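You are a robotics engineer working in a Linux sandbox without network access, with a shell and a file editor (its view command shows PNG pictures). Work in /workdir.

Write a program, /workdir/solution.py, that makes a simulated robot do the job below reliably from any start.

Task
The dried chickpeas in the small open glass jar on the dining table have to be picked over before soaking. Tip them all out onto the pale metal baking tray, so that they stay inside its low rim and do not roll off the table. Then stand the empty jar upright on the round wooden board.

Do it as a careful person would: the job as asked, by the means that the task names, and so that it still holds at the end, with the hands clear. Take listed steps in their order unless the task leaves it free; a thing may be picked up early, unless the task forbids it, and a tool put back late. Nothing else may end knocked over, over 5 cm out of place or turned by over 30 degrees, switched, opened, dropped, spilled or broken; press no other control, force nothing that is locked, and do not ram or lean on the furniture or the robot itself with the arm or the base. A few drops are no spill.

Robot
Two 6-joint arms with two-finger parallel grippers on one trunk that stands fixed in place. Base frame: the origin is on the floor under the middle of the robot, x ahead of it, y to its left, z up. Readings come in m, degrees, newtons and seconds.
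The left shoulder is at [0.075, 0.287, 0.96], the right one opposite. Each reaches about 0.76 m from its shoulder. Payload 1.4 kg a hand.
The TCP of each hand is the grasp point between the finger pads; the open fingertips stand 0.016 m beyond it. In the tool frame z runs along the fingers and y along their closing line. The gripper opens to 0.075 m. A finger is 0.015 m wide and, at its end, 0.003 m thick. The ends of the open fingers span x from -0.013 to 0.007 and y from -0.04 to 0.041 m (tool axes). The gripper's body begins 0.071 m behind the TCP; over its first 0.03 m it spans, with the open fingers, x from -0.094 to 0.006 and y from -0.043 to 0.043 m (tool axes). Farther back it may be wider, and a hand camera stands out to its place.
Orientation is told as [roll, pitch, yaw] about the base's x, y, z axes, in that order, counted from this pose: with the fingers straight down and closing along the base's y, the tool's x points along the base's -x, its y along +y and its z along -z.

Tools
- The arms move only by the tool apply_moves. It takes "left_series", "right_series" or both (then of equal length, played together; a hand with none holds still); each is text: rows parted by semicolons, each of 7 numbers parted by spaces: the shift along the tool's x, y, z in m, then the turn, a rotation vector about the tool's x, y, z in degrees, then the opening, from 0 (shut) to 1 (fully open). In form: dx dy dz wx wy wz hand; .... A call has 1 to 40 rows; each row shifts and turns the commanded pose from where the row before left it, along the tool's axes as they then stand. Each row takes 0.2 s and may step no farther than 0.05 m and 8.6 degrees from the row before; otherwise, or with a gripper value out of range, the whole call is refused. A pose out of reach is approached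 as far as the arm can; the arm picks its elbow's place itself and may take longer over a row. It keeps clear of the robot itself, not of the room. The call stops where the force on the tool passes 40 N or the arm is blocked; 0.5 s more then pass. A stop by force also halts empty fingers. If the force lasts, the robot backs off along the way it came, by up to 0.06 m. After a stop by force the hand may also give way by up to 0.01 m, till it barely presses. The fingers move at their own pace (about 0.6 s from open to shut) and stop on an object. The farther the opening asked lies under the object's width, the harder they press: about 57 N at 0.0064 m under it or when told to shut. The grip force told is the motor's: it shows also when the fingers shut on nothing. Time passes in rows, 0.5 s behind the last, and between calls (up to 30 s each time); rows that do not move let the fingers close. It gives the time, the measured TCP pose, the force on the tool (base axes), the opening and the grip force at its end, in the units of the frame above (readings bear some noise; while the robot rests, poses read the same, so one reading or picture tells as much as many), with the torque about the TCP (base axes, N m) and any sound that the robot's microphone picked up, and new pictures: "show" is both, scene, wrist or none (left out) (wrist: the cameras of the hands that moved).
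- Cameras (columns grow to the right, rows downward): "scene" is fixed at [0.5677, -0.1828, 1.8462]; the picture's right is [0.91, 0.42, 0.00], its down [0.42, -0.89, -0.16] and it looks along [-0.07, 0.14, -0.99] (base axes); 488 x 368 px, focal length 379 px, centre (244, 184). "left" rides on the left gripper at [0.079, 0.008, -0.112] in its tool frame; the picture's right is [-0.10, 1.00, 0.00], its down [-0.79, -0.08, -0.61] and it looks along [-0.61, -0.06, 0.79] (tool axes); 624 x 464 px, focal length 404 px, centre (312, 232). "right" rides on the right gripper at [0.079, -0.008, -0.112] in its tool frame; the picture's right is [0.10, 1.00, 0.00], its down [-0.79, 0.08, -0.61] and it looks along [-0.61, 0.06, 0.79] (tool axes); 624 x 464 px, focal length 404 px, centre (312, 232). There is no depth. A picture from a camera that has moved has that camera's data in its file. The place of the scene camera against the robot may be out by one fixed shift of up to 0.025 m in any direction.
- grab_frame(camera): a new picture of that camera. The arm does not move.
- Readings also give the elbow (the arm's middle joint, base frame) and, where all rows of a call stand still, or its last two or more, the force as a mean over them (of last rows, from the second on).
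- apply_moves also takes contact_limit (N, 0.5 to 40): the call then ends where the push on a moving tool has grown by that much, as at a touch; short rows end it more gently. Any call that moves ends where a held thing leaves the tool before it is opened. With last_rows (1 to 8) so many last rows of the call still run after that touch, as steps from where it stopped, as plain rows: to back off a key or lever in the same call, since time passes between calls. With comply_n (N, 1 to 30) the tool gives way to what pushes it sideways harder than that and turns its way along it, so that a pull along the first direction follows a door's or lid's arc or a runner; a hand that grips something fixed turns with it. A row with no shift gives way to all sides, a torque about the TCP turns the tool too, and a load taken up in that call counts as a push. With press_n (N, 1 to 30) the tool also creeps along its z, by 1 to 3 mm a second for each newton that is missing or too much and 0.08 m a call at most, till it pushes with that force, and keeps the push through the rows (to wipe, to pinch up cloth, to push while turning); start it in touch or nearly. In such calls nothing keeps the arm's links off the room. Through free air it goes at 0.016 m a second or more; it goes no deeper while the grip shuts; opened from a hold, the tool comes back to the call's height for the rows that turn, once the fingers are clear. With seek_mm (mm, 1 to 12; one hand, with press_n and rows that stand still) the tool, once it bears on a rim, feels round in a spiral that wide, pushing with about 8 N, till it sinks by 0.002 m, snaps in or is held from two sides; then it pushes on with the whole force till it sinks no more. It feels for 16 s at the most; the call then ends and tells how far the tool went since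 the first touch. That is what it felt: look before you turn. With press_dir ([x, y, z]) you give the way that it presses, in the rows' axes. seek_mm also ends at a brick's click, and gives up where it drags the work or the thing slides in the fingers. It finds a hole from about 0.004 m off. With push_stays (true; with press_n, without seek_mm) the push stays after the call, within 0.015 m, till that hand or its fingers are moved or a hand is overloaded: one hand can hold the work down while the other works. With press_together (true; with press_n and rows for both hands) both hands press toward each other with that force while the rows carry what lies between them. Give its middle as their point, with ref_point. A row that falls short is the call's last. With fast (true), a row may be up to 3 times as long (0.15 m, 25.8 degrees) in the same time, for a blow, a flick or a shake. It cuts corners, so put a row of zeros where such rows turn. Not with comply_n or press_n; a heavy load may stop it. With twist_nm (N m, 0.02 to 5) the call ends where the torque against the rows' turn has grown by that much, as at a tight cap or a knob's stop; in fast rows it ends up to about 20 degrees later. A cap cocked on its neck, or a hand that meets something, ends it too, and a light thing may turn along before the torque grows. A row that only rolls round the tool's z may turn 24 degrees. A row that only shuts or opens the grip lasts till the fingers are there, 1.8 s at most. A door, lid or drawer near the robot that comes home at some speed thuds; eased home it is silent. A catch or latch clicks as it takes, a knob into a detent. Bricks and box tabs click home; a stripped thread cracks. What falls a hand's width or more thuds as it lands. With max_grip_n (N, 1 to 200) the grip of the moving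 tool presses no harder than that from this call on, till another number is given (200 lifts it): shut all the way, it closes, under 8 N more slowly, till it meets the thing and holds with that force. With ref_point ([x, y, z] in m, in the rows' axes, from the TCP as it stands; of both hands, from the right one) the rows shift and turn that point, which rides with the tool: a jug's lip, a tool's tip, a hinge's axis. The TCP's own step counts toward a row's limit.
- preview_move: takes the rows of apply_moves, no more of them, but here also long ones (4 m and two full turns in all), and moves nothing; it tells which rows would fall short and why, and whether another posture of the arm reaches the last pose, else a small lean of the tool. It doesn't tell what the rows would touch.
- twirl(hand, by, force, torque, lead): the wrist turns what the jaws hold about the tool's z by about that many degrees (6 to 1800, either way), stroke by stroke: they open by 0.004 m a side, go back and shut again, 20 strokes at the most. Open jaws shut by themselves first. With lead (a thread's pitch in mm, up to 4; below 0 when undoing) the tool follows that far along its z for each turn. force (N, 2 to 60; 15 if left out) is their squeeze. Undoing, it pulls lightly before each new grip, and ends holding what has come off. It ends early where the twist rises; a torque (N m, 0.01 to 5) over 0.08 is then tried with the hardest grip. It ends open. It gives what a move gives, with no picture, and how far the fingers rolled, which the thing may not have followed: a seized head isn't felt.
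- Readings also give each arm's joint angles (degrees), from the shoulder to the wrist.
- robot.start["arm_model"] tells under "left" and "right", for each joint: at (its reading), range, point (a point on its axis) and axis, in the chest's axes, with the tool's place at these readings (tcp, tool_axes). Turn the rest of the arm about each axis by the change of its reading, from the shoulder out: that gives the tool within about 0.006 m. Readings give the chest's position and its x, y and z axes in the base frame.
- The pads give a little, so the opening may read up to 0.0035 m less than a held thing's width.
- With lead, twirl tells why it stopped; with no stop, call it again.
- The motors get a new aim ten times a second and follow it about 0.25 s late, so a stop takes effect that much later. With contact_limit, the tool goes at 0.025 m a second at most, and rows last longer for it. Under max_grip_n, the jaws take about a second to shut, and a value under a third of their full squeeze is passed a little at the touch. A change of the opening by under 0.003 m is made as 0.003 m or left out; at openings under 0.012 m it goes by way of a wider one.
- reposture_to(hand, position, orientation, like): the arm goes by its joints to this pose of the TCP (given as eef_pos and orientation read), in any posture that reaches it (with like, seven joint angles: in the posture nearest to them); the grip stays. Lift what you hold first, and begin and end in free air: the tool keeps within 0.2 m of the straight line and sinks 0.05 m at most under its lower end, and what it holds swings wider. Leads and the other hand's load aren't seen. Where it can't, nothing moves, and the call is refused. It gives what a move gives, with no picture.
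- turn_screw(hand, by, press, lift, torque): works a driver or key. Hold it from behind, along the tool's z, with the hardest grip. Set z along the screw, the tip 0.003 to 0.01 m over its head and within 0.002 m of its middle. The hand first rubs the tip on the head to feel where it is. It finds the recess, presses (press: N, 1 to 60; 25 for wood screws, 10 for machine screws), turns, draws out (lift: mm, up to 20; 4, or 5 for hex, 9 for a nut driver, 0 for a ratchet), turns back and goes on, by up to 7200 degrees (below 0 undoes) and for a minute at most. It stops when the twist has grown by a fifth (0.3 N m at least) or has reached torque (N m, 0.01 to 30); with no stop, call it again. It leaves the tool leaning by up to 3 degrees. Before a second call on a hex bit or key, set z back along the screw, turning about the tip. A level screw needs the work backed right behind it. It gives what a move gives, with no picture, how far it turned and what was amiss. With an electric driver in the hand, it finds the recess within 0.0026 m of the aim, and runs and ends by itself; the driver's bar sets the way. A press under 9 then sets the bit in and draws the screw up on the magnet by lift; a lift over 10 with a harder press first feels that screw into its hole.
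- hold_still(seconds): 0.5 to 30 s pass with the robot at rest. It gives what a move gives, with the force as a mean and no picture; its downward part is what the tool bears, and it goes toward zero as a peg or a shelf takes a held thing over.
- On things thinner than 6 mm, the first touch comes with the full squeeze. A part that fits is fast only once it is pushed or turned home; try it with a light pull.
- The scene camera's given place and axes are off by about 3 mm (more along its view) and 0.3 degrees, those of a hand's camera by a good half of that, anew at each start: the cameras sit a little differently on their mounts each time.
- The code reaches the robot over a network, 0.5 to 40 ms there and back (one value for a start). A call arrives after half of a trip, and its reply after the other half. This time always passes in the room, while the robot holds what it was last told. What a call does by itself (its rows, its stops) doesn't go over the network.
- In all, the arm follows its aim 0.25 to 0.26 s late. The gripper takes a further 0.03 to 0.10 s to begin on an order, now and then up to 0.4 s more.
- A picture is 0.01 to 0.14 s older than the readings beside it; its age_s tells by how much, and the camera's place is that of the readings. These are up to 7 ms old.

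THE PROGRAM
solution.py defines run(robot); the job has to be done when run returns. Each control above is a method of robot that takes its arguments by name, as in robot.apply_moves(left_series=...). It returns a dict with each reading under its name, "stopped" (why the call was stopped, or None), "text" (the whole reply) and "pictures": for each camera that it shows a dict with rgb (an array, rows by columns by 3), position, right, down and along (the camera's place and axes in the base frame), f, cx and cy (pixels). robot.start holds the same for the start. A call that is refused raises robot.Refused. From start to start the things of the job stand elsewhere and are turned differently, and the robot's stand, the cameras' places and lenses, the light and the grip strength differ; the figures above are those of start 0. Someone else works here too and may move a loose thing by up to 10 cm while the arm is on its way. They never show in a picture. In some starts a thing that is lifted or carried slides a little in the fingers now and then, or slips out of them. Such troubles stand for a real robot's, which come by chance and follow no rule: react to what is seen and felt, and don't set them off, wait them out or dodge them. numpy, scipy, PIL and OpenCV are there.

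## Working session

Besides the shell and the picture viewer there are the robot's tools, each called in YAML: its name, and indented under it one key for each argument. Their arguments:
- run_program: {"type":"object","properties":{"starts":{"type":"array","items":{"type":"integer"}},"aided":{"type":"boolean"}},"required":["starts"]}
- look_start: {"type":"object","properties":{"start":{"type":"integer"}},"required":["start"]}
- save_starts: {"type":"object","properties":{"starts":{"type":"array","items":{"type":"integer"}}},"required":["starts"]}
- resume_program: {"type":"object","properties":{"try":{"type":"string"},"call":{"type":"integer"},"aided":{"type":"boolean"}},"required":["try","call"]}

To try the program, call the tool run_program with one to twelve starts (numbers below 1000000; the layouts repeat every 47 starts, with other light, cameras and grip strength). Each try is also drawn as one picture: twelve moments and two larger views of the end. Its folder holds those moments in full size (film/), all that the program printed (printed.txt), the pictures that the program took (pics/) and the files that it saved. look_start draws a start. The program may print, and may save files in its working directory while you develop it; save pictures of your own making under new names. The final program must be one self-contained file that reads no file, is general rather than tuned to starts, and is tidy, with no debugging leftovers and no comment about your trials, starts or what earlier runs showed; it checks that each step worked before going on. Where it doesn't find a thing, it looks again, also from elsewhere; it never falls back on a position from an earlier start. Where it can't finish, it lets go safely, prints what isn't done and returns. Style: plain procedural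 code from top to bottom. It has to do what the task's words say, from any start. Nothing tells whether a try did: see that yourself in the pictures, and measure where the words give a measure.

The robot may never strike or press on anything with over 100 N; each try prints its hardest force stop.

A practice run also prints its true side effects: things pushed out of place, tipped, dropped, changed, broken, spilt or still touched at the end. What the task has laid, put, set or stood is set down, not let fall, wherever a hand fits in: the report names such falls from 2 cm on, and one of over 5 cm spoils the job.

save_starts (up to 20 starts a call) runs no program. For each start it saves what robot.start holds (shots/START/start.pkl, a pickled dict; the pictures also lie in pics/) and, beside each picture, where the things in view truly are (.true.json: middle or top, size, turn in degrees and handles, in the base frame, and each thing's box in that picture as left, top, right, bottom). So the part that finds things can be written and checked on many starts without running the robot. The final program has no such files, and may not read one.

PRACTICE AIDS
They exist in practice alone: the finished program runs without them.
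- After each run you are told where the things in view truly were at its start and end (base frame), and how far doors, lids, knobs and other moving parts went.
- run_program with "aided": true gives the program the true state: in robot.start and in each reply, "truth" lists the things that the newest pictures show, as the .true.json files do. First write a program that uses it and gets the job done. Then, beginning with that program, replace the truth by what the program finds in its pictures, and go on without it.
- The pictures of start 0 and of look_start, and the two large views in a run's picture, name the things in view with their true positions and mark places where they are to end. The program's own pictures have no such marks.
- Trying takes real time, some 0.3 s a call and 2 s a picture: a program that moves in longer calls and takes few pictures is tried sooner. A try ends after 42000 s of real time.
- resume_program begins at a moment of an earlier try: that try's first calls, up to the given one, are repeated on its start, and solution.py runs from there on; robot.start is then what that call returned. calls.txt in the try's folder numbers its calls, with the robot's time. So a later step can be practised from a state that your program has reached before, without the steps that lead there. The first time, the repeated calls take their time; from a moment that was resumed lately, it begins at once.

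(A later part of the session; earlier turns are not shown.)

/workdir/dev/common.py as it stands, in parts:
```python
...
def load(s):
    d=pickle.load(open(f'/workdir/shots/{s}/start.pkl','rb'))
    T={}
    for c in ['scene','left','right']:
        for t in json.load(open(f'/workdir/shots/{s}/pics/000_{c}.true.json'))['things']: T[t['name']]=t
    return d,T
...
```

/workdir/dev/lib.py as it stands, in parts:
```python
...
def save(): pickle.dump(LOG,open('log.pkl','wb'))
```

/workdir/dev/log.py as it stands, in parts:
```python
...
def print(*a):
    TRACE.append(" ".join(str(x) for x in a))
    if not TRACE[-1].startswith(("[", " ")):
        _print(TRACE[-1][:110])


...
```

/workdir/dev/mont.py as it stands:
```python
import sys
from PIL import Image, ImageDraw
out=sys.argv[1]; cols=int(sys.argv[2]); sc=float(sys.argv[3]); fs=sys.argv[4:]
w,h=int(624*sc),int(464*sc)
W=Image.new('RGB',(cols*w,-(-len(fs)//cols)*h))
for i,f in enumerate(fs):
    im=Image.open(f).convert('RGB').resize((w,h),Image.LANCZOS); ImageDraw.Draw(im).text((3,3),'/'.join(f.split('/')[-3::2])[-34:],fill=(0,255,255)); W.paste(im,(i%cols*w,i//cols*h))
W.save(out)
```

```bash
cd /workdir/runs; head -90 008_start10/trace.txt | cut -c1-190
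```

```text
[1]  t 4.2 right x18 at [ 0.1611 -0.4733  1.1112] w 0.0751 gf 0 F [0.8, -2.6, 3.1]
[2]  t 6.9 left x11 at [0.2561 0.3343 1.1105] w 0.0751 gf 0 F [1.1, -1.3, 1.1]
[3] grab_frame scene TRUE jar [0.484, -0.07, 0.8]
    tray [ 0.7744 -0.1049] yaw 45 score 1.00
    board [0.4406 0.1896] yaw 0 score 1.00
    pea guesses [array([ 0.48 , -0.058])]
    mouth guesses [array([ 0.496, -0.07 ])]
    guess [ 0.48  -0.058]
 == PICK right 152.0 [ 0.48  -0.058]
[4]  t 13.5 right x28 at [ 0.4814 -0.0614  0.9326] w 0.0751 gf 0 F [-1.1, -1.2, 0.2]
[5] grab_frame right TRUE jar [0.484, -0.07, 0.8]
   ring [ 0.4778 -0.0646  0.8491] axis [-0.02 -0.07  1.  ] sup 0.94
    sight [ 0.4764 -0.0689  0.8495] off [ -5.   -7.5 -83.1]
[6]  t 15.4 right x5 at [ 0.4798 -0.068   0.8805] w 0.0751 gf 0 F [0.1, 1.2, 1.2]
[7] grab_frame right TRUE jar [0.484, -0.07, 0.8]
   ring [ 0.477  -0.0672  0.8496] axis [-0.02 -0.08  1.  ] sup 0.96
    sight [ 0.4764 -0.0691  0.8497] off [ -3.4  -1.1 -30.8]
[8]  t 16.3 right x1 at [ 0.4791 -0.0714  0.8756] w 0.0751 gf 0 F [0.7, 2.9, 0.6]
[9] grab_frame right TRUE jar [0.484, -0.07, 0.8]
   ring [ 0.477  -0.0675  0.8498] axis [-0.03 -0.08  1.  ] sup 0.96
    sight [ 0.4765 -0.0692  0.8496] off [ -2.6   2.2 -26. ]
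[10]  t 18.0 right x5 at [ 0.479  -0.0719  0.8471] w 0.0751 gf 0 F [-1.3, -0.2, 1.9]
[11] grab_frame right TRUE jar [0.484, -0.07, 0.8]
   ring [ 0.4759 -0.0685  0.8497] axis [-0.02 -0.09  1.  ] sup 0.99
[12]  t 21.0 right x6 at [ 0.4787 -0.0728  0.8452] w 0.0548 gf 60 F [-2.0, -2.6, 1.5]
[13]  t 22.3 right x4 at [ 0.4752 -0.0759  0.8637] w 0.0548 gf 60 F [2.8, 5.8, -3.7]
[14]  t 23.9 right x1 at [ 0.4793 -0.0727  0.8896] w 0.0000 gf 44 F [-0.1, -0.1, 0.1] STOPPED stopped in row 1 (right hand): the held thing left the tool; the commanded pose is now the measu
Taking the job up again: the right arm was stopped: stopped in row 1 (right hand): the held thing left the tool; the commanded pose is now the measured one
[15]  t 25.1 right x3 at [ 0.4783 -0.0739  0.9229] w 0.0000 gf 44 F [2.5, 6.3, -3.3]
[16]  t 26.2 right x1 at [ 0.4782 -0.0734  0.9232] w 0.0745 gf 0 F [0.7, 1.8, -1.0]
[17]  t 27.1 right x2 at [ 0.4787 -0.074   0.95  ] w 0.0745 gf 0 F [0.3, 0.1, -2.5]
[18]  t 35.6 right x40 at [ 0.1897 -0.4887  1.0997] w 0.0745 gf 0 F [1.9, -2.2, 3.1]
[19]  t 37.1 right x4 at [ 0.1593 -0.4744  1.1116] w 0.0745 gf 0 F [3.1, 0.1, 4.6]
[20] grab_frame scene TRUE jar [0.48, -0.073, 0.8]
    tray [ 0.7744 -0.105 ] yaw 45 score 1.00
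    board [0.4407 0.1897] yaw 0 score 1.00
    pea guesses [array([ 0.476, -0.062])]
    mouth guesses []
    guess [ 0.476 -0.062]
 == PICK right 152.0 [ 0.476 -0.062]
[21]  t 43.5 right x28 at [ 0.4785 -0.0668  0.933 ] w 0.0745 gf 0 F [-0.1, -1.3, 0.3]
[22] grab_frame right TRUE jar [0.48, -0.073, 0.8]
   ring [ 0.4738 -0.0678  0.8491] axis [-0.02 -0.07  1.  ] sup 0.96
    sight [ 0.4726 -0.0723  0.8493] off [ -5.9  -5.5 -83.7]
[23]  t 45.4 right x5 at [ 0.4753 -0.0716  0.8795] w 0.0745 gf 0 F [0.0, 2.2, 0.9]
[24] grab_frame right TRUE jar [0.48, -0.073, 0.8]
   ring [ 0.4729 -0.0706  0.8497] axis [-0.02 -0.08  1.  ] sup 0.94
    sight [ 0.4724 -0.0725  0.8498] off [ -2.9  -0.9 -29.7]
[25]  t 46.4 right x1 at [ 0.4742 -0.076   0.8697] w 0.0745 gf 0 F [3.4, 7.7, -2.1]
[26] grab_frame right TRUE jar [0.48, -0.073, 0.8]
   ring [ 0.4727 -0.0711  0.8506] axis [-0.02 -0.08  1.  ] sup 0.94
    sight [ 0.4723 -0.0725  0.8504] off [ -1.9   3.5 -19.3]
[27]  t 47.9 right x4 at [ 0.4753 -0.0739  0.8517] w 0.0745 gf 0 F [-1.4, 0.4, 2.4]
[28] grab_frame right TRUE jar [0.48, -0.073, 0.8]
   ring [ 0.472  -0.0716  0.8494] axis [-0.02 -0.08  1.  ] sup 0.97
[29]  t 48.8 right x1 at [ 0.4732 -0.0756  0.8455] w 0.0745 gf 0 F [-1.3, -1.0, 2.5]
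[30] grab_frame right TRUE jar [0.48, -0.073, 0.8]
   ring [ 0.4717 -0.0723  0.8496] axis [-0.02 -0.08  1.  ] sup 0.99
[31]  t 51.0 right x6 at [ 0.4738 -0.0751  0.8456] w 0.0548 gf 60 F [-1.3, -3.9, 2.1]
[32]  t 52.3 right x4 at [ 0.4704 -0.0784  0.8655] w 0.0548 gf 60 F [1.1, 3.6, -5.0]
[33]  t 53.1 right x1 at [ 0.4723 -0.0755  0.8781] w 0.0548 gf 60 F [0.3, -0.5, -3.5]
[34] grab_frame right TRUE jar [0.477, -0.074, 0.831]
   ring [ 0.4698 -0.0729  0.8825] axis [ 0.01 -0.09  1.  ] sup 0.92
   HELD mouth [ 1.9 -0.3 -5.4] depth 4.1 pitch 153 tilt 5 true-read [ 8. -5. -7.]
   spot [ 0.704 -0.15 ] margin 0.113 25.0 152.5 True
[35]  t 56.3 right x9 at [ 0.6231 -0.1766  0.8945] w 0.0548 gf 60 F [-10.0, -5.9, -1.2]
[36] grab_frame scene TRUE jar [0.629, -0.159, 0.848]
    tray [ 0.7742 -0.1051] yaw 45 score 0.92
[37] grab_frame right TRUE jar [0.629, -0.159, 0.848]
   ring [ 0.6206 -0.1755  0.9009] axis [-0.1  -0.44  0.89] sup 0.89
   HELD mouth [ 3.2 -0.6 -6.2] depth 5.5 pitch 155 tilt 26 true-read [  5.  -3. -12.]
[38]  t 57.9 right x4 at [ 0.6212 -0.1783  0.8685] w 0.0548 gf 59 F [-3.5, -2.4, -3.6]
[39]  t 59.2 right x4 at [ 0.6399 -0.1756  0.8696] w 0.0548 gf 60 F [-11.5, -4.5, -2.3]
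[40]  t 60.6 right x4 at [ 0.6645 -0.1644  0.844 ] w 0.0548 gf 59 F [-12.9, -5.5, -1.9]
[41]  t 61.9 right x4 at [ 0.6911 -0.1463  0.8192] w 0.0548 gf 60 F [-7.0, -3.0, -0.7]
[42]  t 63.2 right x4 at [ 0.7239 -0.1304  0.8108] w 0.0548 gf 60 F [-14.8, -4.6, 0.0]
[43] grab_frame right TRUE jar [0.751, -0.096, 0.807]
   ring [ 0.72   -0.1325  0.8142] axis [-0.65 -0.74 -0.17] sup 0.76
   HELD mouth [ 1.2 -1.  -5.3] depth 3.5 pitch 153 tilt 99 true-read [  2.   3. -14.]
[44]  t 64.8 right x5 at [ 0.7325 -0.1322  0.8098] w 0.0548 gf 60 F [-9.9, -4.0, 0.0]
[45]  t 66.4 right x5 at [ 0.7369 -0.1336  0.8031] w 0.0548 gf 59 F [-7.3, -2.7, -1.2]
[46]  t 67.9 right x5 at [ 0.735  -0.1373  0.8069] w 0.0548 gf 59 F [14.9, 5.8, -4.6]
[47]  t 69.4 right x5 at [ 0.7355 -0.1435  0.8325] w 0.0548 gf 60 F [9.7, 3.9, -5.4]
[48]  t 70.9 right x5 at [ 0.7352 -0.1509  0.8497] w 0.0548 gf 60 F [7.0, 3.0, -4.5]
[49]  t 72.5 right x5 at [ 0.7311 -0.1571  0.8686] w 0.0548 gf 59 F [7.8, 2.3, -4.7]
[50]  t 74.0 right x5 at [ 0.7302 -0.1601  0.8903] w 0.0548 gf 59 F [6.6, 1.6, -4.3]
[51]  t 75.3 right x4 at [ 0.7302 -0.16    0.8902] w 0.0548 gf 60 F [5.8, 1.7, -3.8]
[52] grab_frame right TRUE jar [0.757, -0.168, 0.915]
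   ring [ 0.7251 -0.1605  0.8893] axis [-0.44  0.18 -0.88] sup 0.89
   HELD mouth [ 0.7 -1.2 -5. ] depth 2.9 pitch 152 tilt 152 true-read [ 12.   0. -14.]
```

View /workdir/runs/008_start10/film.png

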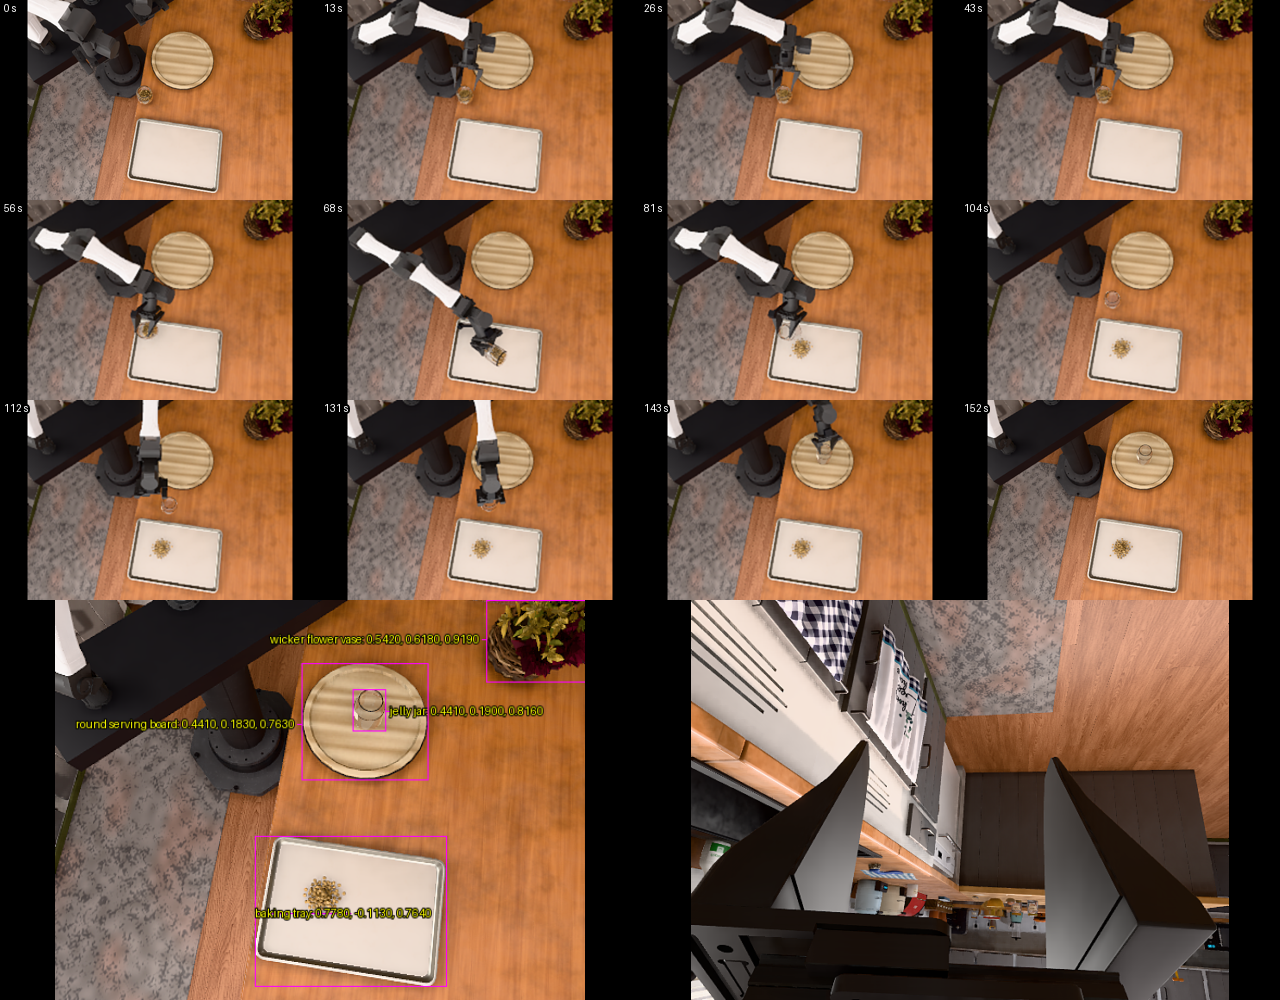

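```bash
cd /workdir/runs/008_start10; ls pics | grep png | tr '\n' ' '; cd pics; F=$(ls *_right.png | sed -n '2p;5p;6p;9p;11p;12p;13p;14p;15p'); python3 ../../../dev/mont.py /tmp/m.png 3 0.8 $F; tail -75 ../trace.txt | cut -c1-170
```

```text
000_left.png 000_right.png 000_scene.png 004_scene.png 007_right.png 009_right.png 011_right.png 013_right.png 025_scene.png 028_right.png 030_right.png 032_right.png 034_right.png 037_right.png 041_right.png 044_scene.png 045_right.png 052_right.png 063_right.png 066_right.png 068_right.png 081_right.png 086_scene.png 088_left.png 091_left.png 094_scene.png 096_left.png 099_left.png 101_left.png 103_left.png 108_left.png 110_scene.png 111_left.png 125_left.png 128_scene.png [66]  t 94.8 right x6 at [ 0.5155 -0.0584  0.9253] w 0.0751 gf 0 F [0.6, -0.8, -2.6]
[67] grab_frame right TRUE jar [0.525, -0.055, 0.8]
   ring [ 0.5197 -0.0492  0.8527] axis [-0.03 -0.06  1.  ] sup 0.96
[68]  t 95.9 right x2 at [ 0.515  -0.0582  0.9513] w 0.0751 gf 0 F [-2.8, -4.1, -2.0]
[69]  t 104.4 right x40 at [ 0.1893 -0.4935  1.1   ] w 0.0751 gf 0 F [1.1, -0.6, 0.6]
[70]  t 105.8 right x4 at [ 0.1591 -0.4744  1.1131] w 0.0751 gf 0 F [1.3, 1.0, -1.4]
[71] grab_frame scene TRUE jar [0.525, -0.055, 0.8]
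    tray [ 0.7744 -0.105 ] yaw 45 score 1.00
    board [0.4408 0.1894] yaw 0 score 1.00
    carry 4.6 ('left', 60.0, array([0.4408, 0.1894, 0.771 ]))
 == PICK left 60.0 [ 0.5176 -0.0538]
[72]  t 110.3 left x19 at [ 0.4899 -0.0289  0.9274] w 0.0751 gf 0 F [-7.9, 6.1, -2.9]
[73] grab_frame left TRUE jar [0.525, -0.055, 0.8]
   ring [ 0.5241 -0.0566  0.8484] axis [0.   0.02 1.  ] sup 0.93
    sight [ 0.5243 -0.0557  0.8481] off [ 34.4 -26.8 -79.3]
[74]  t 112.2 left x5 at [ 0.5121 -0.0473  0.8733] w 0.0751 gf 0 F [-8.5, 7.1, -1.2]
[75] grab_frame left TRUE jar [0.59, -0.011, 0.8]
   ring None
Taking the job up again: the jar is not where it was expected
[76]  t 113.5 left x3 at [ 0.5154 -0.0494  0.9151] w 0.0751 gf 0 F [-4.2, 2.8, -1.6]
[77]  t 117.6 left x18 at [0.2583 0.3335 1.108 ] w 0.0751 gf 0 F [-0.6, -0.7, -4.6]
[78] grab_frame scene TRUE jar [0.59, -0.011, 0.8]
    tray [ 0.7743 -0.105 ] yaw 45 score 1.00
    board [0.4406 0.1895] yaw 0 score 1.00
    mouth guesses [array([ 0.5863, -0.0017])]
    guess [ 0.5863 -0.0017]
    carry 3.0 ('left', 50.0, array([0.4406, 0.1895, 0.771 ]))
 == PICK left 50.0 [ 0.5863 -0.0017]
[79]  t 122.0 left x18 at [0.5482 0.0248 0.9203] w 0.0751 gf 0 F [-7.6, 3.8, -1.6]
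[80] grab_frame left TRUE jar [0.59, -0.011, 0.8]
   ring [ 0.5882 -0.012   0.8494] axis [0.02 0.01 1.  ] sup 0.88
    sight [ 0.5891 -0.0117  0.8498] off [ 40.9 -36.5 -70.5]
[81]  t 123.8 left x5 at [ 0.5782 -0.0064  0.8764] w 0.0751 gf 0 F [-10.9, 7.9, -0.5]
[82] grab_frame left TRUE jar [0.59, -0.011, 0.8]
   ring [ 0.5868 -0.013   0.8503] axis [0.02 0.01 1.  ] sup 0.74
    sight [ 0.5871 -0.0128  0.8504] off [  8.9  -6.4 -26. ]
[83]  t 125.3 left x4 at [ 0.5876 -0.0135  0.8477] w 0.0751 gf 0 F [-5.9, 4.6, 0.1]
[84] grab_frame left TRUE jar [0.59, -0.011, 0.8]
   ring [ 0.5877 -0.0128  0.8483] axis [ 0.03 -0.01  1.  ] sup 0.57
[85]  t 126.2 left x1 at [ 0.5893 -0.0146  0.8459] w 0.0751 gf 0 F [-6.7, 4.7, 0.1]
[86] grab_frame left TRUE jar [0.59, -0.011, 0.8]
   ring [ 0.5885 -0.0136  0.8477] axis [ 0.05 -0.01  1.  ] sup 0.58
[87]  t 128.6 left x6 at [ 0.5912 -0.0155  0.8478] w 0.0554 gf 60 F [-7.4, 5.8, 0.3]
[88]  t 129.9 left x4 at [ 0.5881 -0.0138  0.8723] w 0.0551 gf 58 F [-3.3, 2.5, -2.5]
[89]  t 130.6 left x1 at [ 0.5895 -0.0145  0.8799] w 0.0551 gf 58 F [-5.8, 3.6, -2.2]
[90] grab_frame left TRUE jar [0.587, -0.01, 0.83]
   ring [ 0.5961 -0.0177  0.8728] axis [ 0.11 -0.08  0.99] sup 0.81
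   HELD mouth [-1.3  0.6 10.1] depth -6.1 pitch 44 tilt 8 true-read [-3.  5.  2.]
[91]  t 135.7 left x22 at [0.434  0.1875 0.9066] w 0.0548 gf 57 F [6.7, -2.6, -1.6]
[92] grab_frame scene TRUE jar [0.432, 0.187, 0.859]
    board [0.4418 0.1882] yaw 0 score 0.86
 == SET [0.4406 0.1895 0.771 ]
[93] grab_frame left TRUE jar [0.432, 0.187, 0.859]
   ring None
   HELD mouth [-1.3  0.6 10.1] depth -6.1 pitch 44 tilt 5 true-read [-6.  1.  4.]
[94]  t 136.6 left x1 at [0.4339 0.1876 0.9065] w 0.0548 gf 57 F [3.5, -1.1, -1.6]
[95]  t 137.7 left x3 at [0.4345 0.1924 0.8926] w 0.0548 gf 57 F [2.0, -1.3, -0.2]
[96]  t 138.6 left x2 at [0.4346 0.1929 0.8856] w 0.0548 gf 57 F [2.1, -1.8, -0.3]
[97]  t 139.5 left x2 at [0.4346 0.1929 0.8797] w 0.0548 gf 58 F [-3.1, -0.6, 0.9]
[98]  t 140.4 left x2 at [0.4344 0.1927 0.8741] w 0.0548 gf 57 F [0.0, -0.3, 0.4]
[99]  t 141.4 left x2 at [0.4349 0.1931 0.8684] w 0.0548 gf 57 F [-0.3, -0.5, -0.3]
[100]  t 142.3 left x2 at [0.4353 0.1925 0.865 ] w 0.0548 gf 57 F [-0.8, -0.2, 4.4]
[101]  t 143.2 left x2 at [0.4395 0.191  0.8638] w 0.0548 gf 57 F [0.6, 0.2, 3.6]
[102]  t 144.1 left x2 at [0.4441 0.1895 0.8627] w 0.0545 gf 56 F [-1.8, -0.4, 5.4]
[103]  t 144.9 left x1 at [0.444  0.1893 0.8631] w 0.0545 gf 57 F [0.8, -0.9, -0.7]
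[104]  t 147.2 left x5 at [0.4424 0.1898 0.8621] w 0.0748 gf 0 F [1.7, -0.6, -0.8]
[105]  t 148.9 left x6 at [0.389  0.2066 0.9292] w 0.0748 gf 0 F [2.8, -0.3, -2.5]
[106] grab_frame left TRUE jar [0.441, 0.19, 0.816]
   ring [0.442  0.1905 0.8629] axis [-0.    0.01  1.  ] sup 0.67
[107]  t 151.5 left x9 at [0.2572 0.3351 1.1091] w 0.0748 gf 0 F [-0.4, 0.9, -3.3]
[108] grab_frame scene TRUE jar [0.441, 0.19, 0.816]
    tray [ 0.7744 -0.105 ] yaw 45 score 1.00
    board [0.4406 0.1895] yaw 0 score 1.00
Done: the chickpeas lie on the tray and the empty jar stands on the board.
 cpu 6.6
```

View /tmp/m.png

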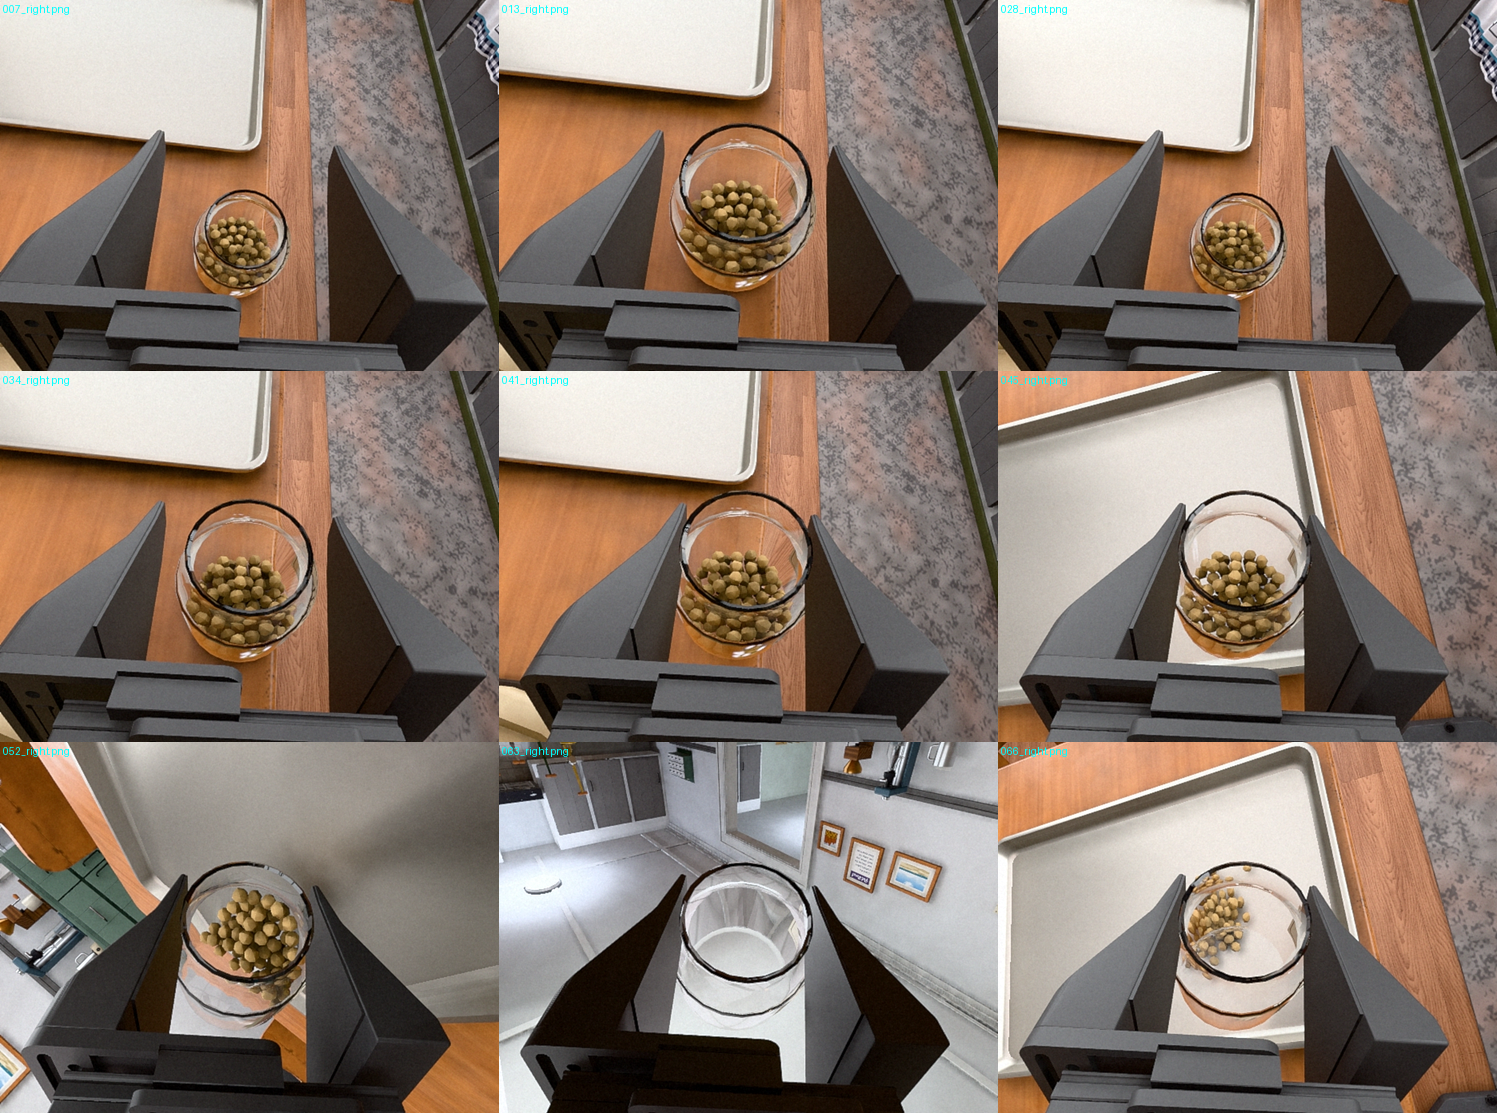

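```bash
cd /workdir; cut -c1-100 runs/008_start10/calls.txt | head -80; printf 'def run(robot):\n    return\n' > solution.py
```

```text
1 4.2 s apply_moves
2 6.9 s apply_moves
3 6.9 s grab_frame
4 13.5 s apply_moves
5 13.5 s grab_frame
6 15.4 s apply_moves
7 15.4 s grab_frame
8 16.3 s apply_moves
9 16.3 s grab_frame
10 18.0 s apply_moves
11 18.0 s grab_frame
12 21.0 s apply_moves
13 22.3 s apply_moves
14 23.9 s apply_moves
15 25.1 s apply_moves
16 26.2 s apply_moves
17 27.1 s apply_moves
18 35.6 s apply_moves
19 37.1 s apply_moves
20 37.1 s grab_frame
21 43.5 s apply_moves
22 43.5 s grab_frame
23 45.4 s apply_moves
24 45.4 s grab_frame
25 46.4 s apply_moves
26 46.5 s grab_frame
27 47.9 s apply_moves
28 47.9 s grab_frame
29 48.8 s apply_moves
30 48.8 s grab_frame
31 51.0 s apply_moves
32 52.3 s apply_moves
33 53.1 s apply_moves
34 53.1 s grab_frame
35 56.3 s apply_moves
36 56.3 s grab_frame
37 56.5 s grab_frame
38 57.9 s apply_moves
39 59.2 s apply_moves
40 60.6 s apply_moves
41 61.9 s apply_moves
42 63.2 s apply_moves
43 63.2 s grab_frame
44 64.8 s apply_moves
45 66.4 s apply_moves
46 67.9 s apply_moves
47 69.4 s apply_moves
48 70.9 s apply_moves
49 72.5 s apply_moves
50 74.0 s apply_moves
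51 75.3 s apply_moves
52 75.3 s grab_frame
53 81.2 s apply_moves
54 81.2 s grab_frame
55 83.5 s apply_moves
56 83.5 s grab_frame
57 84.3 s apply_moves
58 85.4 s apply_moves
59 86.4 s apply_moves
60 87.3 s apply_moves
61 88.2 s apply_moves
62 89.1 s apply_moves
63 90.0 s apply_moves
64 90.8 s apply_moves
65 93.1 s apply_moves
66 94.8 s apply_moves
67 94.8 s grab_frame
68 95.9 s apply_moves
69 104.4 s apply_moves
70 105.8 s apply_moves
71 105.8 s grab_frame
72 110.3 s apply_moves
73 110.3 s grab_frame
74 112.2 s apply_moves
75 112.2 s grab_frame
76 113.5 s apply_moves
77 117.6 s apply_moves
78 117.6 s grab_frame
79 122.0 s apply_moves
80 122.0 s grab_frame
```

resume_program:
  try: "008_start10"
  call: 20

```text
start 10: the program ran to its end; ended at 37 s after 0 calls; force stops 0; side effects: none; picture: runs/009_start10/film.png
truly, at the start (base frame, m): jelly jar middle [0.484, -0.07, 0.8], turned -56.0 degrees; baking tray middle [0.778, -0.113, 0.764], turned 45.0 degrees; round serving board middle [0.441, 0.183, 0.763], turned -132.0 degrees
truly, at the end (base frame, m): jelly jar middle [0.48, -0.073, 0.8], turned -56.0 degrees; baking tray middle [0.778, -0.113, 0.764], turned 45.0 degrees; round serving board middle [0.441, 0.183, 0.763], turned -132.0 degrees; wicker flower vase middle [0.542, 0.618, 0.919], turned 45.0 degrees
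truly, parts that move: far table leaf slides from 0 (shut) to 300 (open) mm: 0 at the start, 0 to 0 on the way, 0 at the end; near table leaf slides from 0 (shut) to 300 (open) mm: 0 at the start, 0 to 0 on the way, 0 at the end
```

resume_program:
  try: "008_start10"
  call: 43

```text
start 10: the program ran to its end; ended at 63 s after 0 calls; force stops 0; side effects: empty jar tipped; empty jar is still touched; picture: runs/010_start10/film.png
truly, at the start (base frame, m): jelly jar middle [0.484, -0.07, 0.8], turned -56.0 degrees; baking tray middle [0.778, -0.113, 0.764], turned 45.0 degrees; round serving board middle [0.441, 0.183, 0.763], turned -132.0 degrees
truly, at the end (base frame, m): jelly jar middle [0.751, -0.096, 0.807], turned -29.0 degrees; baking tray middle [0.778, -0.113, 0.764], turned 45.0 degrees; round serving board middle [0.441, 0.183, 0.763], turned -132.0 degrees; wicker flower vase middle [0.542, 0.618, 0.919], turned 45.0 degrees
```

resume_program:
  try: "008_start10"
  call: 54

```text
start 10: the program ran to its end; ended at 81 s after 0 calls; force stops 0; side effects: empty jar is still touched; something was spilt; picture: runs/011_start10/film.png
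truly, at the start (base frame, m): jelly jar middle [0.484, -0.07, 0.8], turned -56.0 degrees; baking tray middle [0.778, -0.113, 0.764], turned 45.0 degrees; round serving board middle [0.441, 0.183, 0.763], turned -132.0 degrees
truly, at the end (base frame, m): jelly jar middle [0.643, -0.157, 0.871], turned -59.0 degrees; baking tray middle [0.778, -0.113, 0.764], turned 45.0 degrees; round serving board middle [0.441, 0.183, 0.763], turned -132.0 degrees; wicker flower vase middle [0.542, 0.618, 0.919], turned 45.0 degrees
```

resume_program:
  try: "008_start10"
  call: 48

```text
start 10: the program ran to its end; ended at 71 s after 0 calls; force stops 0; side effects: empty jar tipped; empty jar is still touched; picture: runs/012_start10/film.png
truly, at the start (base frame, m): jelly jar middle [0.484, -0.07, 0.8], turned -56.0 degrees; baking tray middle [0.778, -0.113, 0.764], turned 45.0 degrees; round serving board middle [0.441, 0.183, 0.763], turned -132.0 degrees
truly, at the end (base frame, m): jelly jar middle [0.771, -0.151, 0.863], turned 1.0 degrees; baking tray middle [0.778, -0.113, 0.764], turned 45.0 degrees; round serving board middle [0.441, 0.183, 0.763], turned -132.0 degrees; wicker flower vase middle [0.542, 0.618, 0.919], turned 45.0 degrees
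```

resume_program:
  try: "008_start10"
  call: 50

```text
start 10: the program ran to its end; ended at 74 s after 0 calls; force stops 0; side effects: empty jar tipped; empty jar is still touched; picture: runs/013_start10/film.png
truly, at the start (base frame, m): jelly jar middle [0.484, -0.07, 0.8], turned -56.0 degrees; baking tray middle [0.778, -0.113, 0.764], turned 45.0 degrees; round serving board middle [0.441, 0.183, 0.763], turned -132.0 degrees
truly, at the end (base frame, m): jelly jar middle [0.76, -0.169, 0.911], turned 3.0 degrees; baking tray middle [0.778, -0.113, 0.764], turned 45.0 degrees; round serving board middle [0.441, 0.183, 0.763], turned -132.0 degrees; wicker flower vase middle [0.542, 0.618, 0.919], turned 45.0 degrees
```

resume_program:
  try: "008_start10"
  call: 52

```text
start 10: the program ran to its end; ended at 75 s after 0 calls; force stops 0; side effects: empty jar tipped; empty jar is still touched; picture: runs/014_start10/film.png
truly, at the start (base frame, m): jelly jar middle [0.484, -0.07, 0.8], turned -56.0 degrees; baking tray middle [0.778, -0.113, 0.764], turned 45.0 degrees; round serving board middle [0.441, 0.183, 0.763], turned -132.0 degrees
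truly, at the end (base frame, m): jelly jar middle [0.76, -0.169, 0.911], turned 3.0 degrees; baking tray middle [0.778, -0.113, 0.764], turned 45.0 degrees; round serving board middle [0.441, 0.183, 0.763], turned -132.0 degrees; wicker flower vase middle [0.542, 0.618, 0.919], turned 45.0 degrees
```

resume_program:
  try: "008_start10"
  call: 53

```text
start 10: the program ran to its end; ended at 81 s after 0 calls; force stops 0; side effects: empty jar is still touched; picture: runs/015_start10/film.png
truly, at the start (base frame, m): jelly jar middle [0.484, -0.07, 0.8], turned -56.0 degrees; baking tray middle [0.778, -0.113, 0.764], turned 45.0 degrees; round serving board middle [0.441, 0.183, 0.763], turned -132.0 degrees
truly, at the end (base frame, m): jelly jar middle [0.646, -0.163, 0.867], turned -58.0 degrees; baking tray middle [0.778, -0.113, 0.764], turned 45.0 degrees; round serving board middle [0.441, 0.183, 0.763], turned -132.0 degrees; wicker flower vase middle [0.542, 0.618, 0.919], turned 45.0 degrees
```

```bash
cd /workdir/runs; ls 008_start10/film 011_start10/film; python3 - <<'E'
from PIL import Image
import glob
a=Image.open('008_start10/pics/128_scene.png'); print(a.size)
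fs=sorted(glob.glob('008_start10/film/*')); print([(f,Image.open(f).size) for f in fs[-3:]])
W=Image.new('RGB',(1500,1100))
W.paste(a.crop((130,170,400,368)).resize((810,594),Image.LANCZOS),(0,0))
W.paste(Image.open('008_start10/pics/066_right.png'),(850,0))
W.paste(Image.open('008_start10/pics/068_right.png'),(0,610))
W.paste(Image.open('008_start10/pics/081_right.png'),(850,610))
W.save('/tmp/m.png')
E
```

```text
008_start10/film:
00_0s.png
01_13s.png
02_26s.png
03_43s.png
04_56s.png
05_68s.png
06_81s.png
07_104s.png
08_112s.png
09_131s.png
10_143s.png
11_152s.png

011_start10/film:
00_63s.png
01_63s.png
02_69s.png
03_69s.png
04_69s.png
05_75s.png
06_75s.png
07_81s.png
08_81s.png
09_81s.png
10_81s.png
11_81s.png
(488, 368)
[('008_start10/film/09_131s.png', (640, 400)), ('008_start10/film/10_143s.png', (640, 400)), ('008_start10/film/11_152s.png', (640, 400))]
```

View /tmp/m.png

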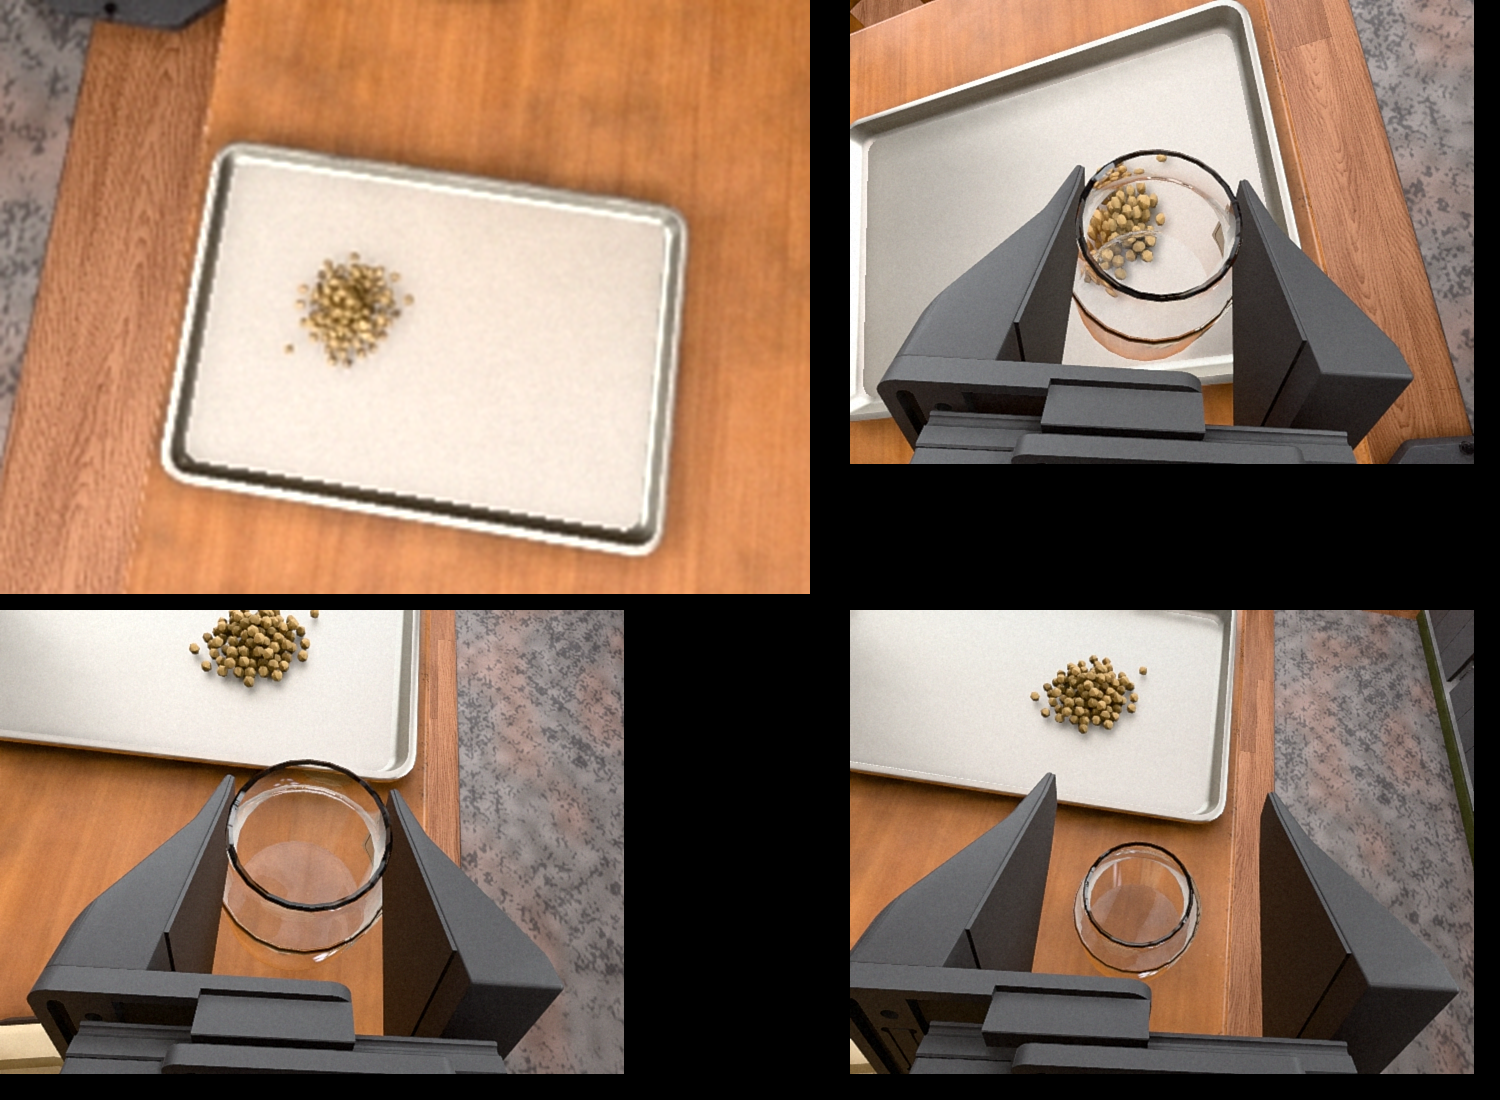

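```bash
cd /workdir; sed -n '90,100p' runs/008_start10/trace.txt | cut -c1-170; python3 - <<'E'
import pickle,numpy as np
L=pickle.load(open('runs/008_start10/log.pkl','rb'))
rows=L[52][1]['right_series'].split(';'); print(len(rows))
t=L[51][2]['truth']; print(t)
open('solution.py','w').write('''import numpy as np
ROWS=%r
def run(robot):
    for i in range(0,len(ROWS),2):
        r=robot.apply_moves(right_series=";".join(ROWS[i:i+2]),show="scene")
        t=r["truth"]; t=t.get("things",t) if isinstance(t,dict) else t
        print(i,r["right_eef_pos"],r["right_ft_force"],[(x["centre"],x.get("size")) for x in t if "jar" in x["name"]])
'''%rows)
E
```

```text
   HELD mouth [ 0.7 -1.2 -5. ] depth 2.9 pitch 152 tilt 152 true-read [ 12.   0. -14.]
    PEAS False
[53]  t 81.2 right x26 at [ 0.6324 -0.1729  0.9175] w 0.0548 gf 59 F [-0.2, 0.4, 0.4]
[54] grab_frame right TRUE jar [0.642, -0.154, 0.872]
   ring [ 0.6293 -0.1718  0.9232] axis [-0.17 -0.48  0.86] sup 0.86
   HELD mouth [ 2.6 -0.4 -6. ] depth 4.9 pitch 154 tilt 30 true-read [  6.  -3. -12.]
    carry 10.0 ('left', 80.0, array([0.4407, 0.1897, 0.771 ]))
[55]  t 83.5 right x8 at [ 0.5204 -0.0511  0.8825] w 0.0548 gf 59 F [1.1, 0.7, -1.6]
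 == SET [ 0.512 -0.054  0.755]
[56] grab_frame right TRUE jar [0.527, -0.048, 0.834]
   ring [ 0.517  -0.0488  0.8877] axis [-0.03 -0.18  0.98] sup 0.81
26
[{'name': 'jelly jar', 'centre': [0.757, -0.168, 0.915], 'size': [0.072, 0.072, 0.09], 'yaw': 8.0, 'tilt': 149, 'foot_top_z': [0.853, 0.978]}, {'name': 'baking tray', 'centre': [0.778, -0.113, 0.764], 'size': [0.39, 0.27, 0.018], 'yaw': 45.0, 'tilt': 0, 'foot_top_z': [0.755, 0.773]}, {'name': 'round serving board', 'centre': [0.441, 0.183, 0.763], 'size': [0.29, 0.29, 0.016], 'yaw': -132.0, 'tilt': 0, 'foot_top_z': [0.755, 0.771]}, {'name': 'wicker flower vase', 'centre': [0.542, 0.618, 0.919], 'size': [0.279, 0.299, 0.328], 'yaw': 45.0, 'tilt': 0, 'foot_top_z': [0.755, 1.083]}]
```

resume_program:
  try: "008_start10"
  call: 52
  aided: true

```text
start 10: the program ran to its end; ended at 88 s after 13 calls; force stops 0; side effects: empty jar is still touched; picture: runs/016_start10/film.png
truly, at the start (base frame, m): jelly jar middle [0.484, -0.07, 0.8], turned -56.0 degrees; baking tray middle [0.778, -0.113, 0.764], turned 45.0 degrees; round serving board middle [0.441, 0.183, 0.763], turned -132.0 degrees
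truly, at the end (base frame, m): jelly jar middle [0.643, -0.157, 0.867], turned -60.0 degrees; baking tray middle [0.778, -0.113, 0.764], turned 45.0 degrees; round serving board middle [0.441, 0.183, 0.763], turned -132.0 degrees; wicker flower vase middle [0.542, 0.618, 0.919], turned 45.0 degrees
0 [0.7307, -0.1583, 0.8723] [-3.7, -1.3, -2.7] [([0.766, -0.163, 0.89], [0.072, 0.072, 0.09])]
2 [0.7388, -0.1534, 0.8799] [-10.3, -3.4, -0.2] [([0.777, -0.155, 0.896], [0.072, 0.072, 0.09])]
4 [0.7414, -0.1448, 0.8623] [5.5, 1.4, -1.1] [([0.782, -0.139, 0.874], [0.072, 0.072, 0.09])]
6 [0.7429, -0.1381, 0.847] [-10.8, -4.8, -0.9] [([0.783, -0.125, 0.855], [0.072, 0.072, 0.09])]
8 [0.7422, -0.1321, 0.845] [4.7, 2.3, -1.4] [([0.78, -0.112, 0.847], [0.072, 0.072, 0.09])]
10 [0.7336, -0.1256, 0.84] [7.9, 4.3, -1.3] [([0.765, -0.096, 0.835], [0.072, 0.072, 0.09])]
12 [0.7176, -0.1332, 0.8306] [17.3, 6.6, -3.9] [([0.747, -0.103, 0.818], [0.072, 0.072, 0.09])]
14 [0.6984, -0.147, 0.834] [15.4, 4.6, -3.9] [([0.727, -0.116, 0.816], [0.072, 0.072, 0.09])]
16 [0.6809, -0.1571, 0.8491] [15.7, 6.1, -2.9] [([0.704, -0.123, 0.825], [0.072, 0.072, 0.09])]
18 [0.6586, -0.17, 0.8658] [-5.2, -2.9, -2.2] [([0.678, -0.138, 0.835], [0.072, 0.072, 0.09])]
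20 [0.6419, -0.1752, 0.8835] [11.0, 4.3, -2.3] [([0.659, -0.148, 0.846], [0.072, 0.072, 0.09])]
22 [0.6308, -0.1752, 0.8942] [-0.2, -0.6, -2.1] [([0.643, -0.151, 0.852], [0.072, 0.072, 0.09])]
24 [0.6313, -0.1724, 0.9134] [-9.1, -5.8, -2.8] [([0.643, -0.157, 0.867], [0.072, 0.072, 0.09])]
```

```bash
cd /workdir; cat > dev/replay.py <<'E'
import pickle,sys
run,a,b=sys.argv[1],int(sys.argv[2]),int(sys.argv[3])
L=pickle.load(open('/workdir/runs/%s/log.pkl'%run,'rb'))
calls=[(n,kw) for n,kw,_ in L[a:b]]
open('/workdir/solution.py','w').write('''CALLS=%r
def run(robot):
    for n,kw in CALLS:
        r=getattr(robot,n)(**kw)
    robot.grab_frame(camera="scene")
'''%calls)
E
python3 dev/replay.py 008_start10 43 52
```

```text
(no output)
```

resume_program:
  try: "008_start10"
  call: 43

```text
start 10: the program ran to its end; ended at 76 s after 10 calls; force stops 0; side effects: empty jar tipped; empty jar is still touched; picture: runs/017_start10/film.png
truly, at the start (base frame, m): jelly jar middle [0.484, -0.07, 0.8], turned -56.0 degrees; baking tray middle [0.778, -0.113, 0.764], turned 45.0 degrees; round serving board middle [0.441, 0.183, 0.763], turned -132.0 degrees
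truly, at the end (base frame, m): jelly jar middle [0.756, -0.169, 0.914], turned 8.0 degrees; baking tray middle [0.778, -0.113, 0.764], turned 45.0 degrees; round serving board middle [0.441, 0.183, 0.763], turned -132.0 degrees; wicker flower vase middle [0.542, 0.618, 0.919], turned 45.0 degrees
```

```bash
cd /workdir; python3 dev/replay.py 008_start10 43 54
```

```text
(no output)
```

resume_program:
  try: "008_start10"
  call: 43

```text
start 10: the program ran to its end; ended at 81 s after 12 calls; force stops 0; side effects: empty jar is still touched; picture: runs/018_start10/film.png
truly, at the start (base frame, m): jelly jar middle [0.484, -0.07, 0.8], turned -56.0 degrees; baking tray middle [0.778, -0.113, 0.764], turned 45.0 degrees; round serving board middle [0.441, 0.183, 0.763], turned -132.0 degrees
truly, at the end (base frame, m): jelly jar middle [0.643, -0.158, 0.869], turned -59.0 degrees; baking tray middle [0.778, -0.113, 0.764], turned 45.0 degrees; round serving board middle [0.441, 0.183, 0.763], turned -132.0 degrees; wicker flower vase middle [0.542, 0.618, 0.919], turned 45.0 degrees
```

```bash
cd /workdir; printf 'def run(robot):\n    return\n' > solution.py; wc -l runs/011_start10/calls.txt; tail -3 runs/011_start10/calls.txt; python3 dev/mont.py /tmp/m.png 3 0.8 runs/011_start10/film/0[2579]* runs/015_start10/film/11* runs/018_start10/film/11*
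```

```text
54 runs/011_start10/calls.txt
52 75.3 s grab_frame
53 81.2 s apply_moves
54 81.2 s grab_frame
```

resume_program:
  try: "008_start10"
  call: 47

```text
start 10: the program ran to its end; ended at 69 s after 0 calls; force stops 0; side effects: empty jar tipped; empty jar is still touched; picture: runs/019_start10/film.png
truly, at the start (base frame, m): jelly jar middle [0.484, -0.07, 0.8], turned -56.0 degrees; baking tray middle [0.778, -0.113, 0.764], turned 45.0 degrees; round serving board middle [0.441, 0.183, 0.763], turned -132.0 degrees
truly, at the end (base frame, m): jelly jar middle [0.774, -0.135, 0.846], turned -3.0 degrees; baking tray middle [0.778, -0.113, 0.764], turned 45.0 degrees; round serving board middle [0.441, 0.183, 0.763], turned -132.0 degrees; wicker flower vase middle [0.542, 0.618, 0.919], turned 45.0 degrees
```

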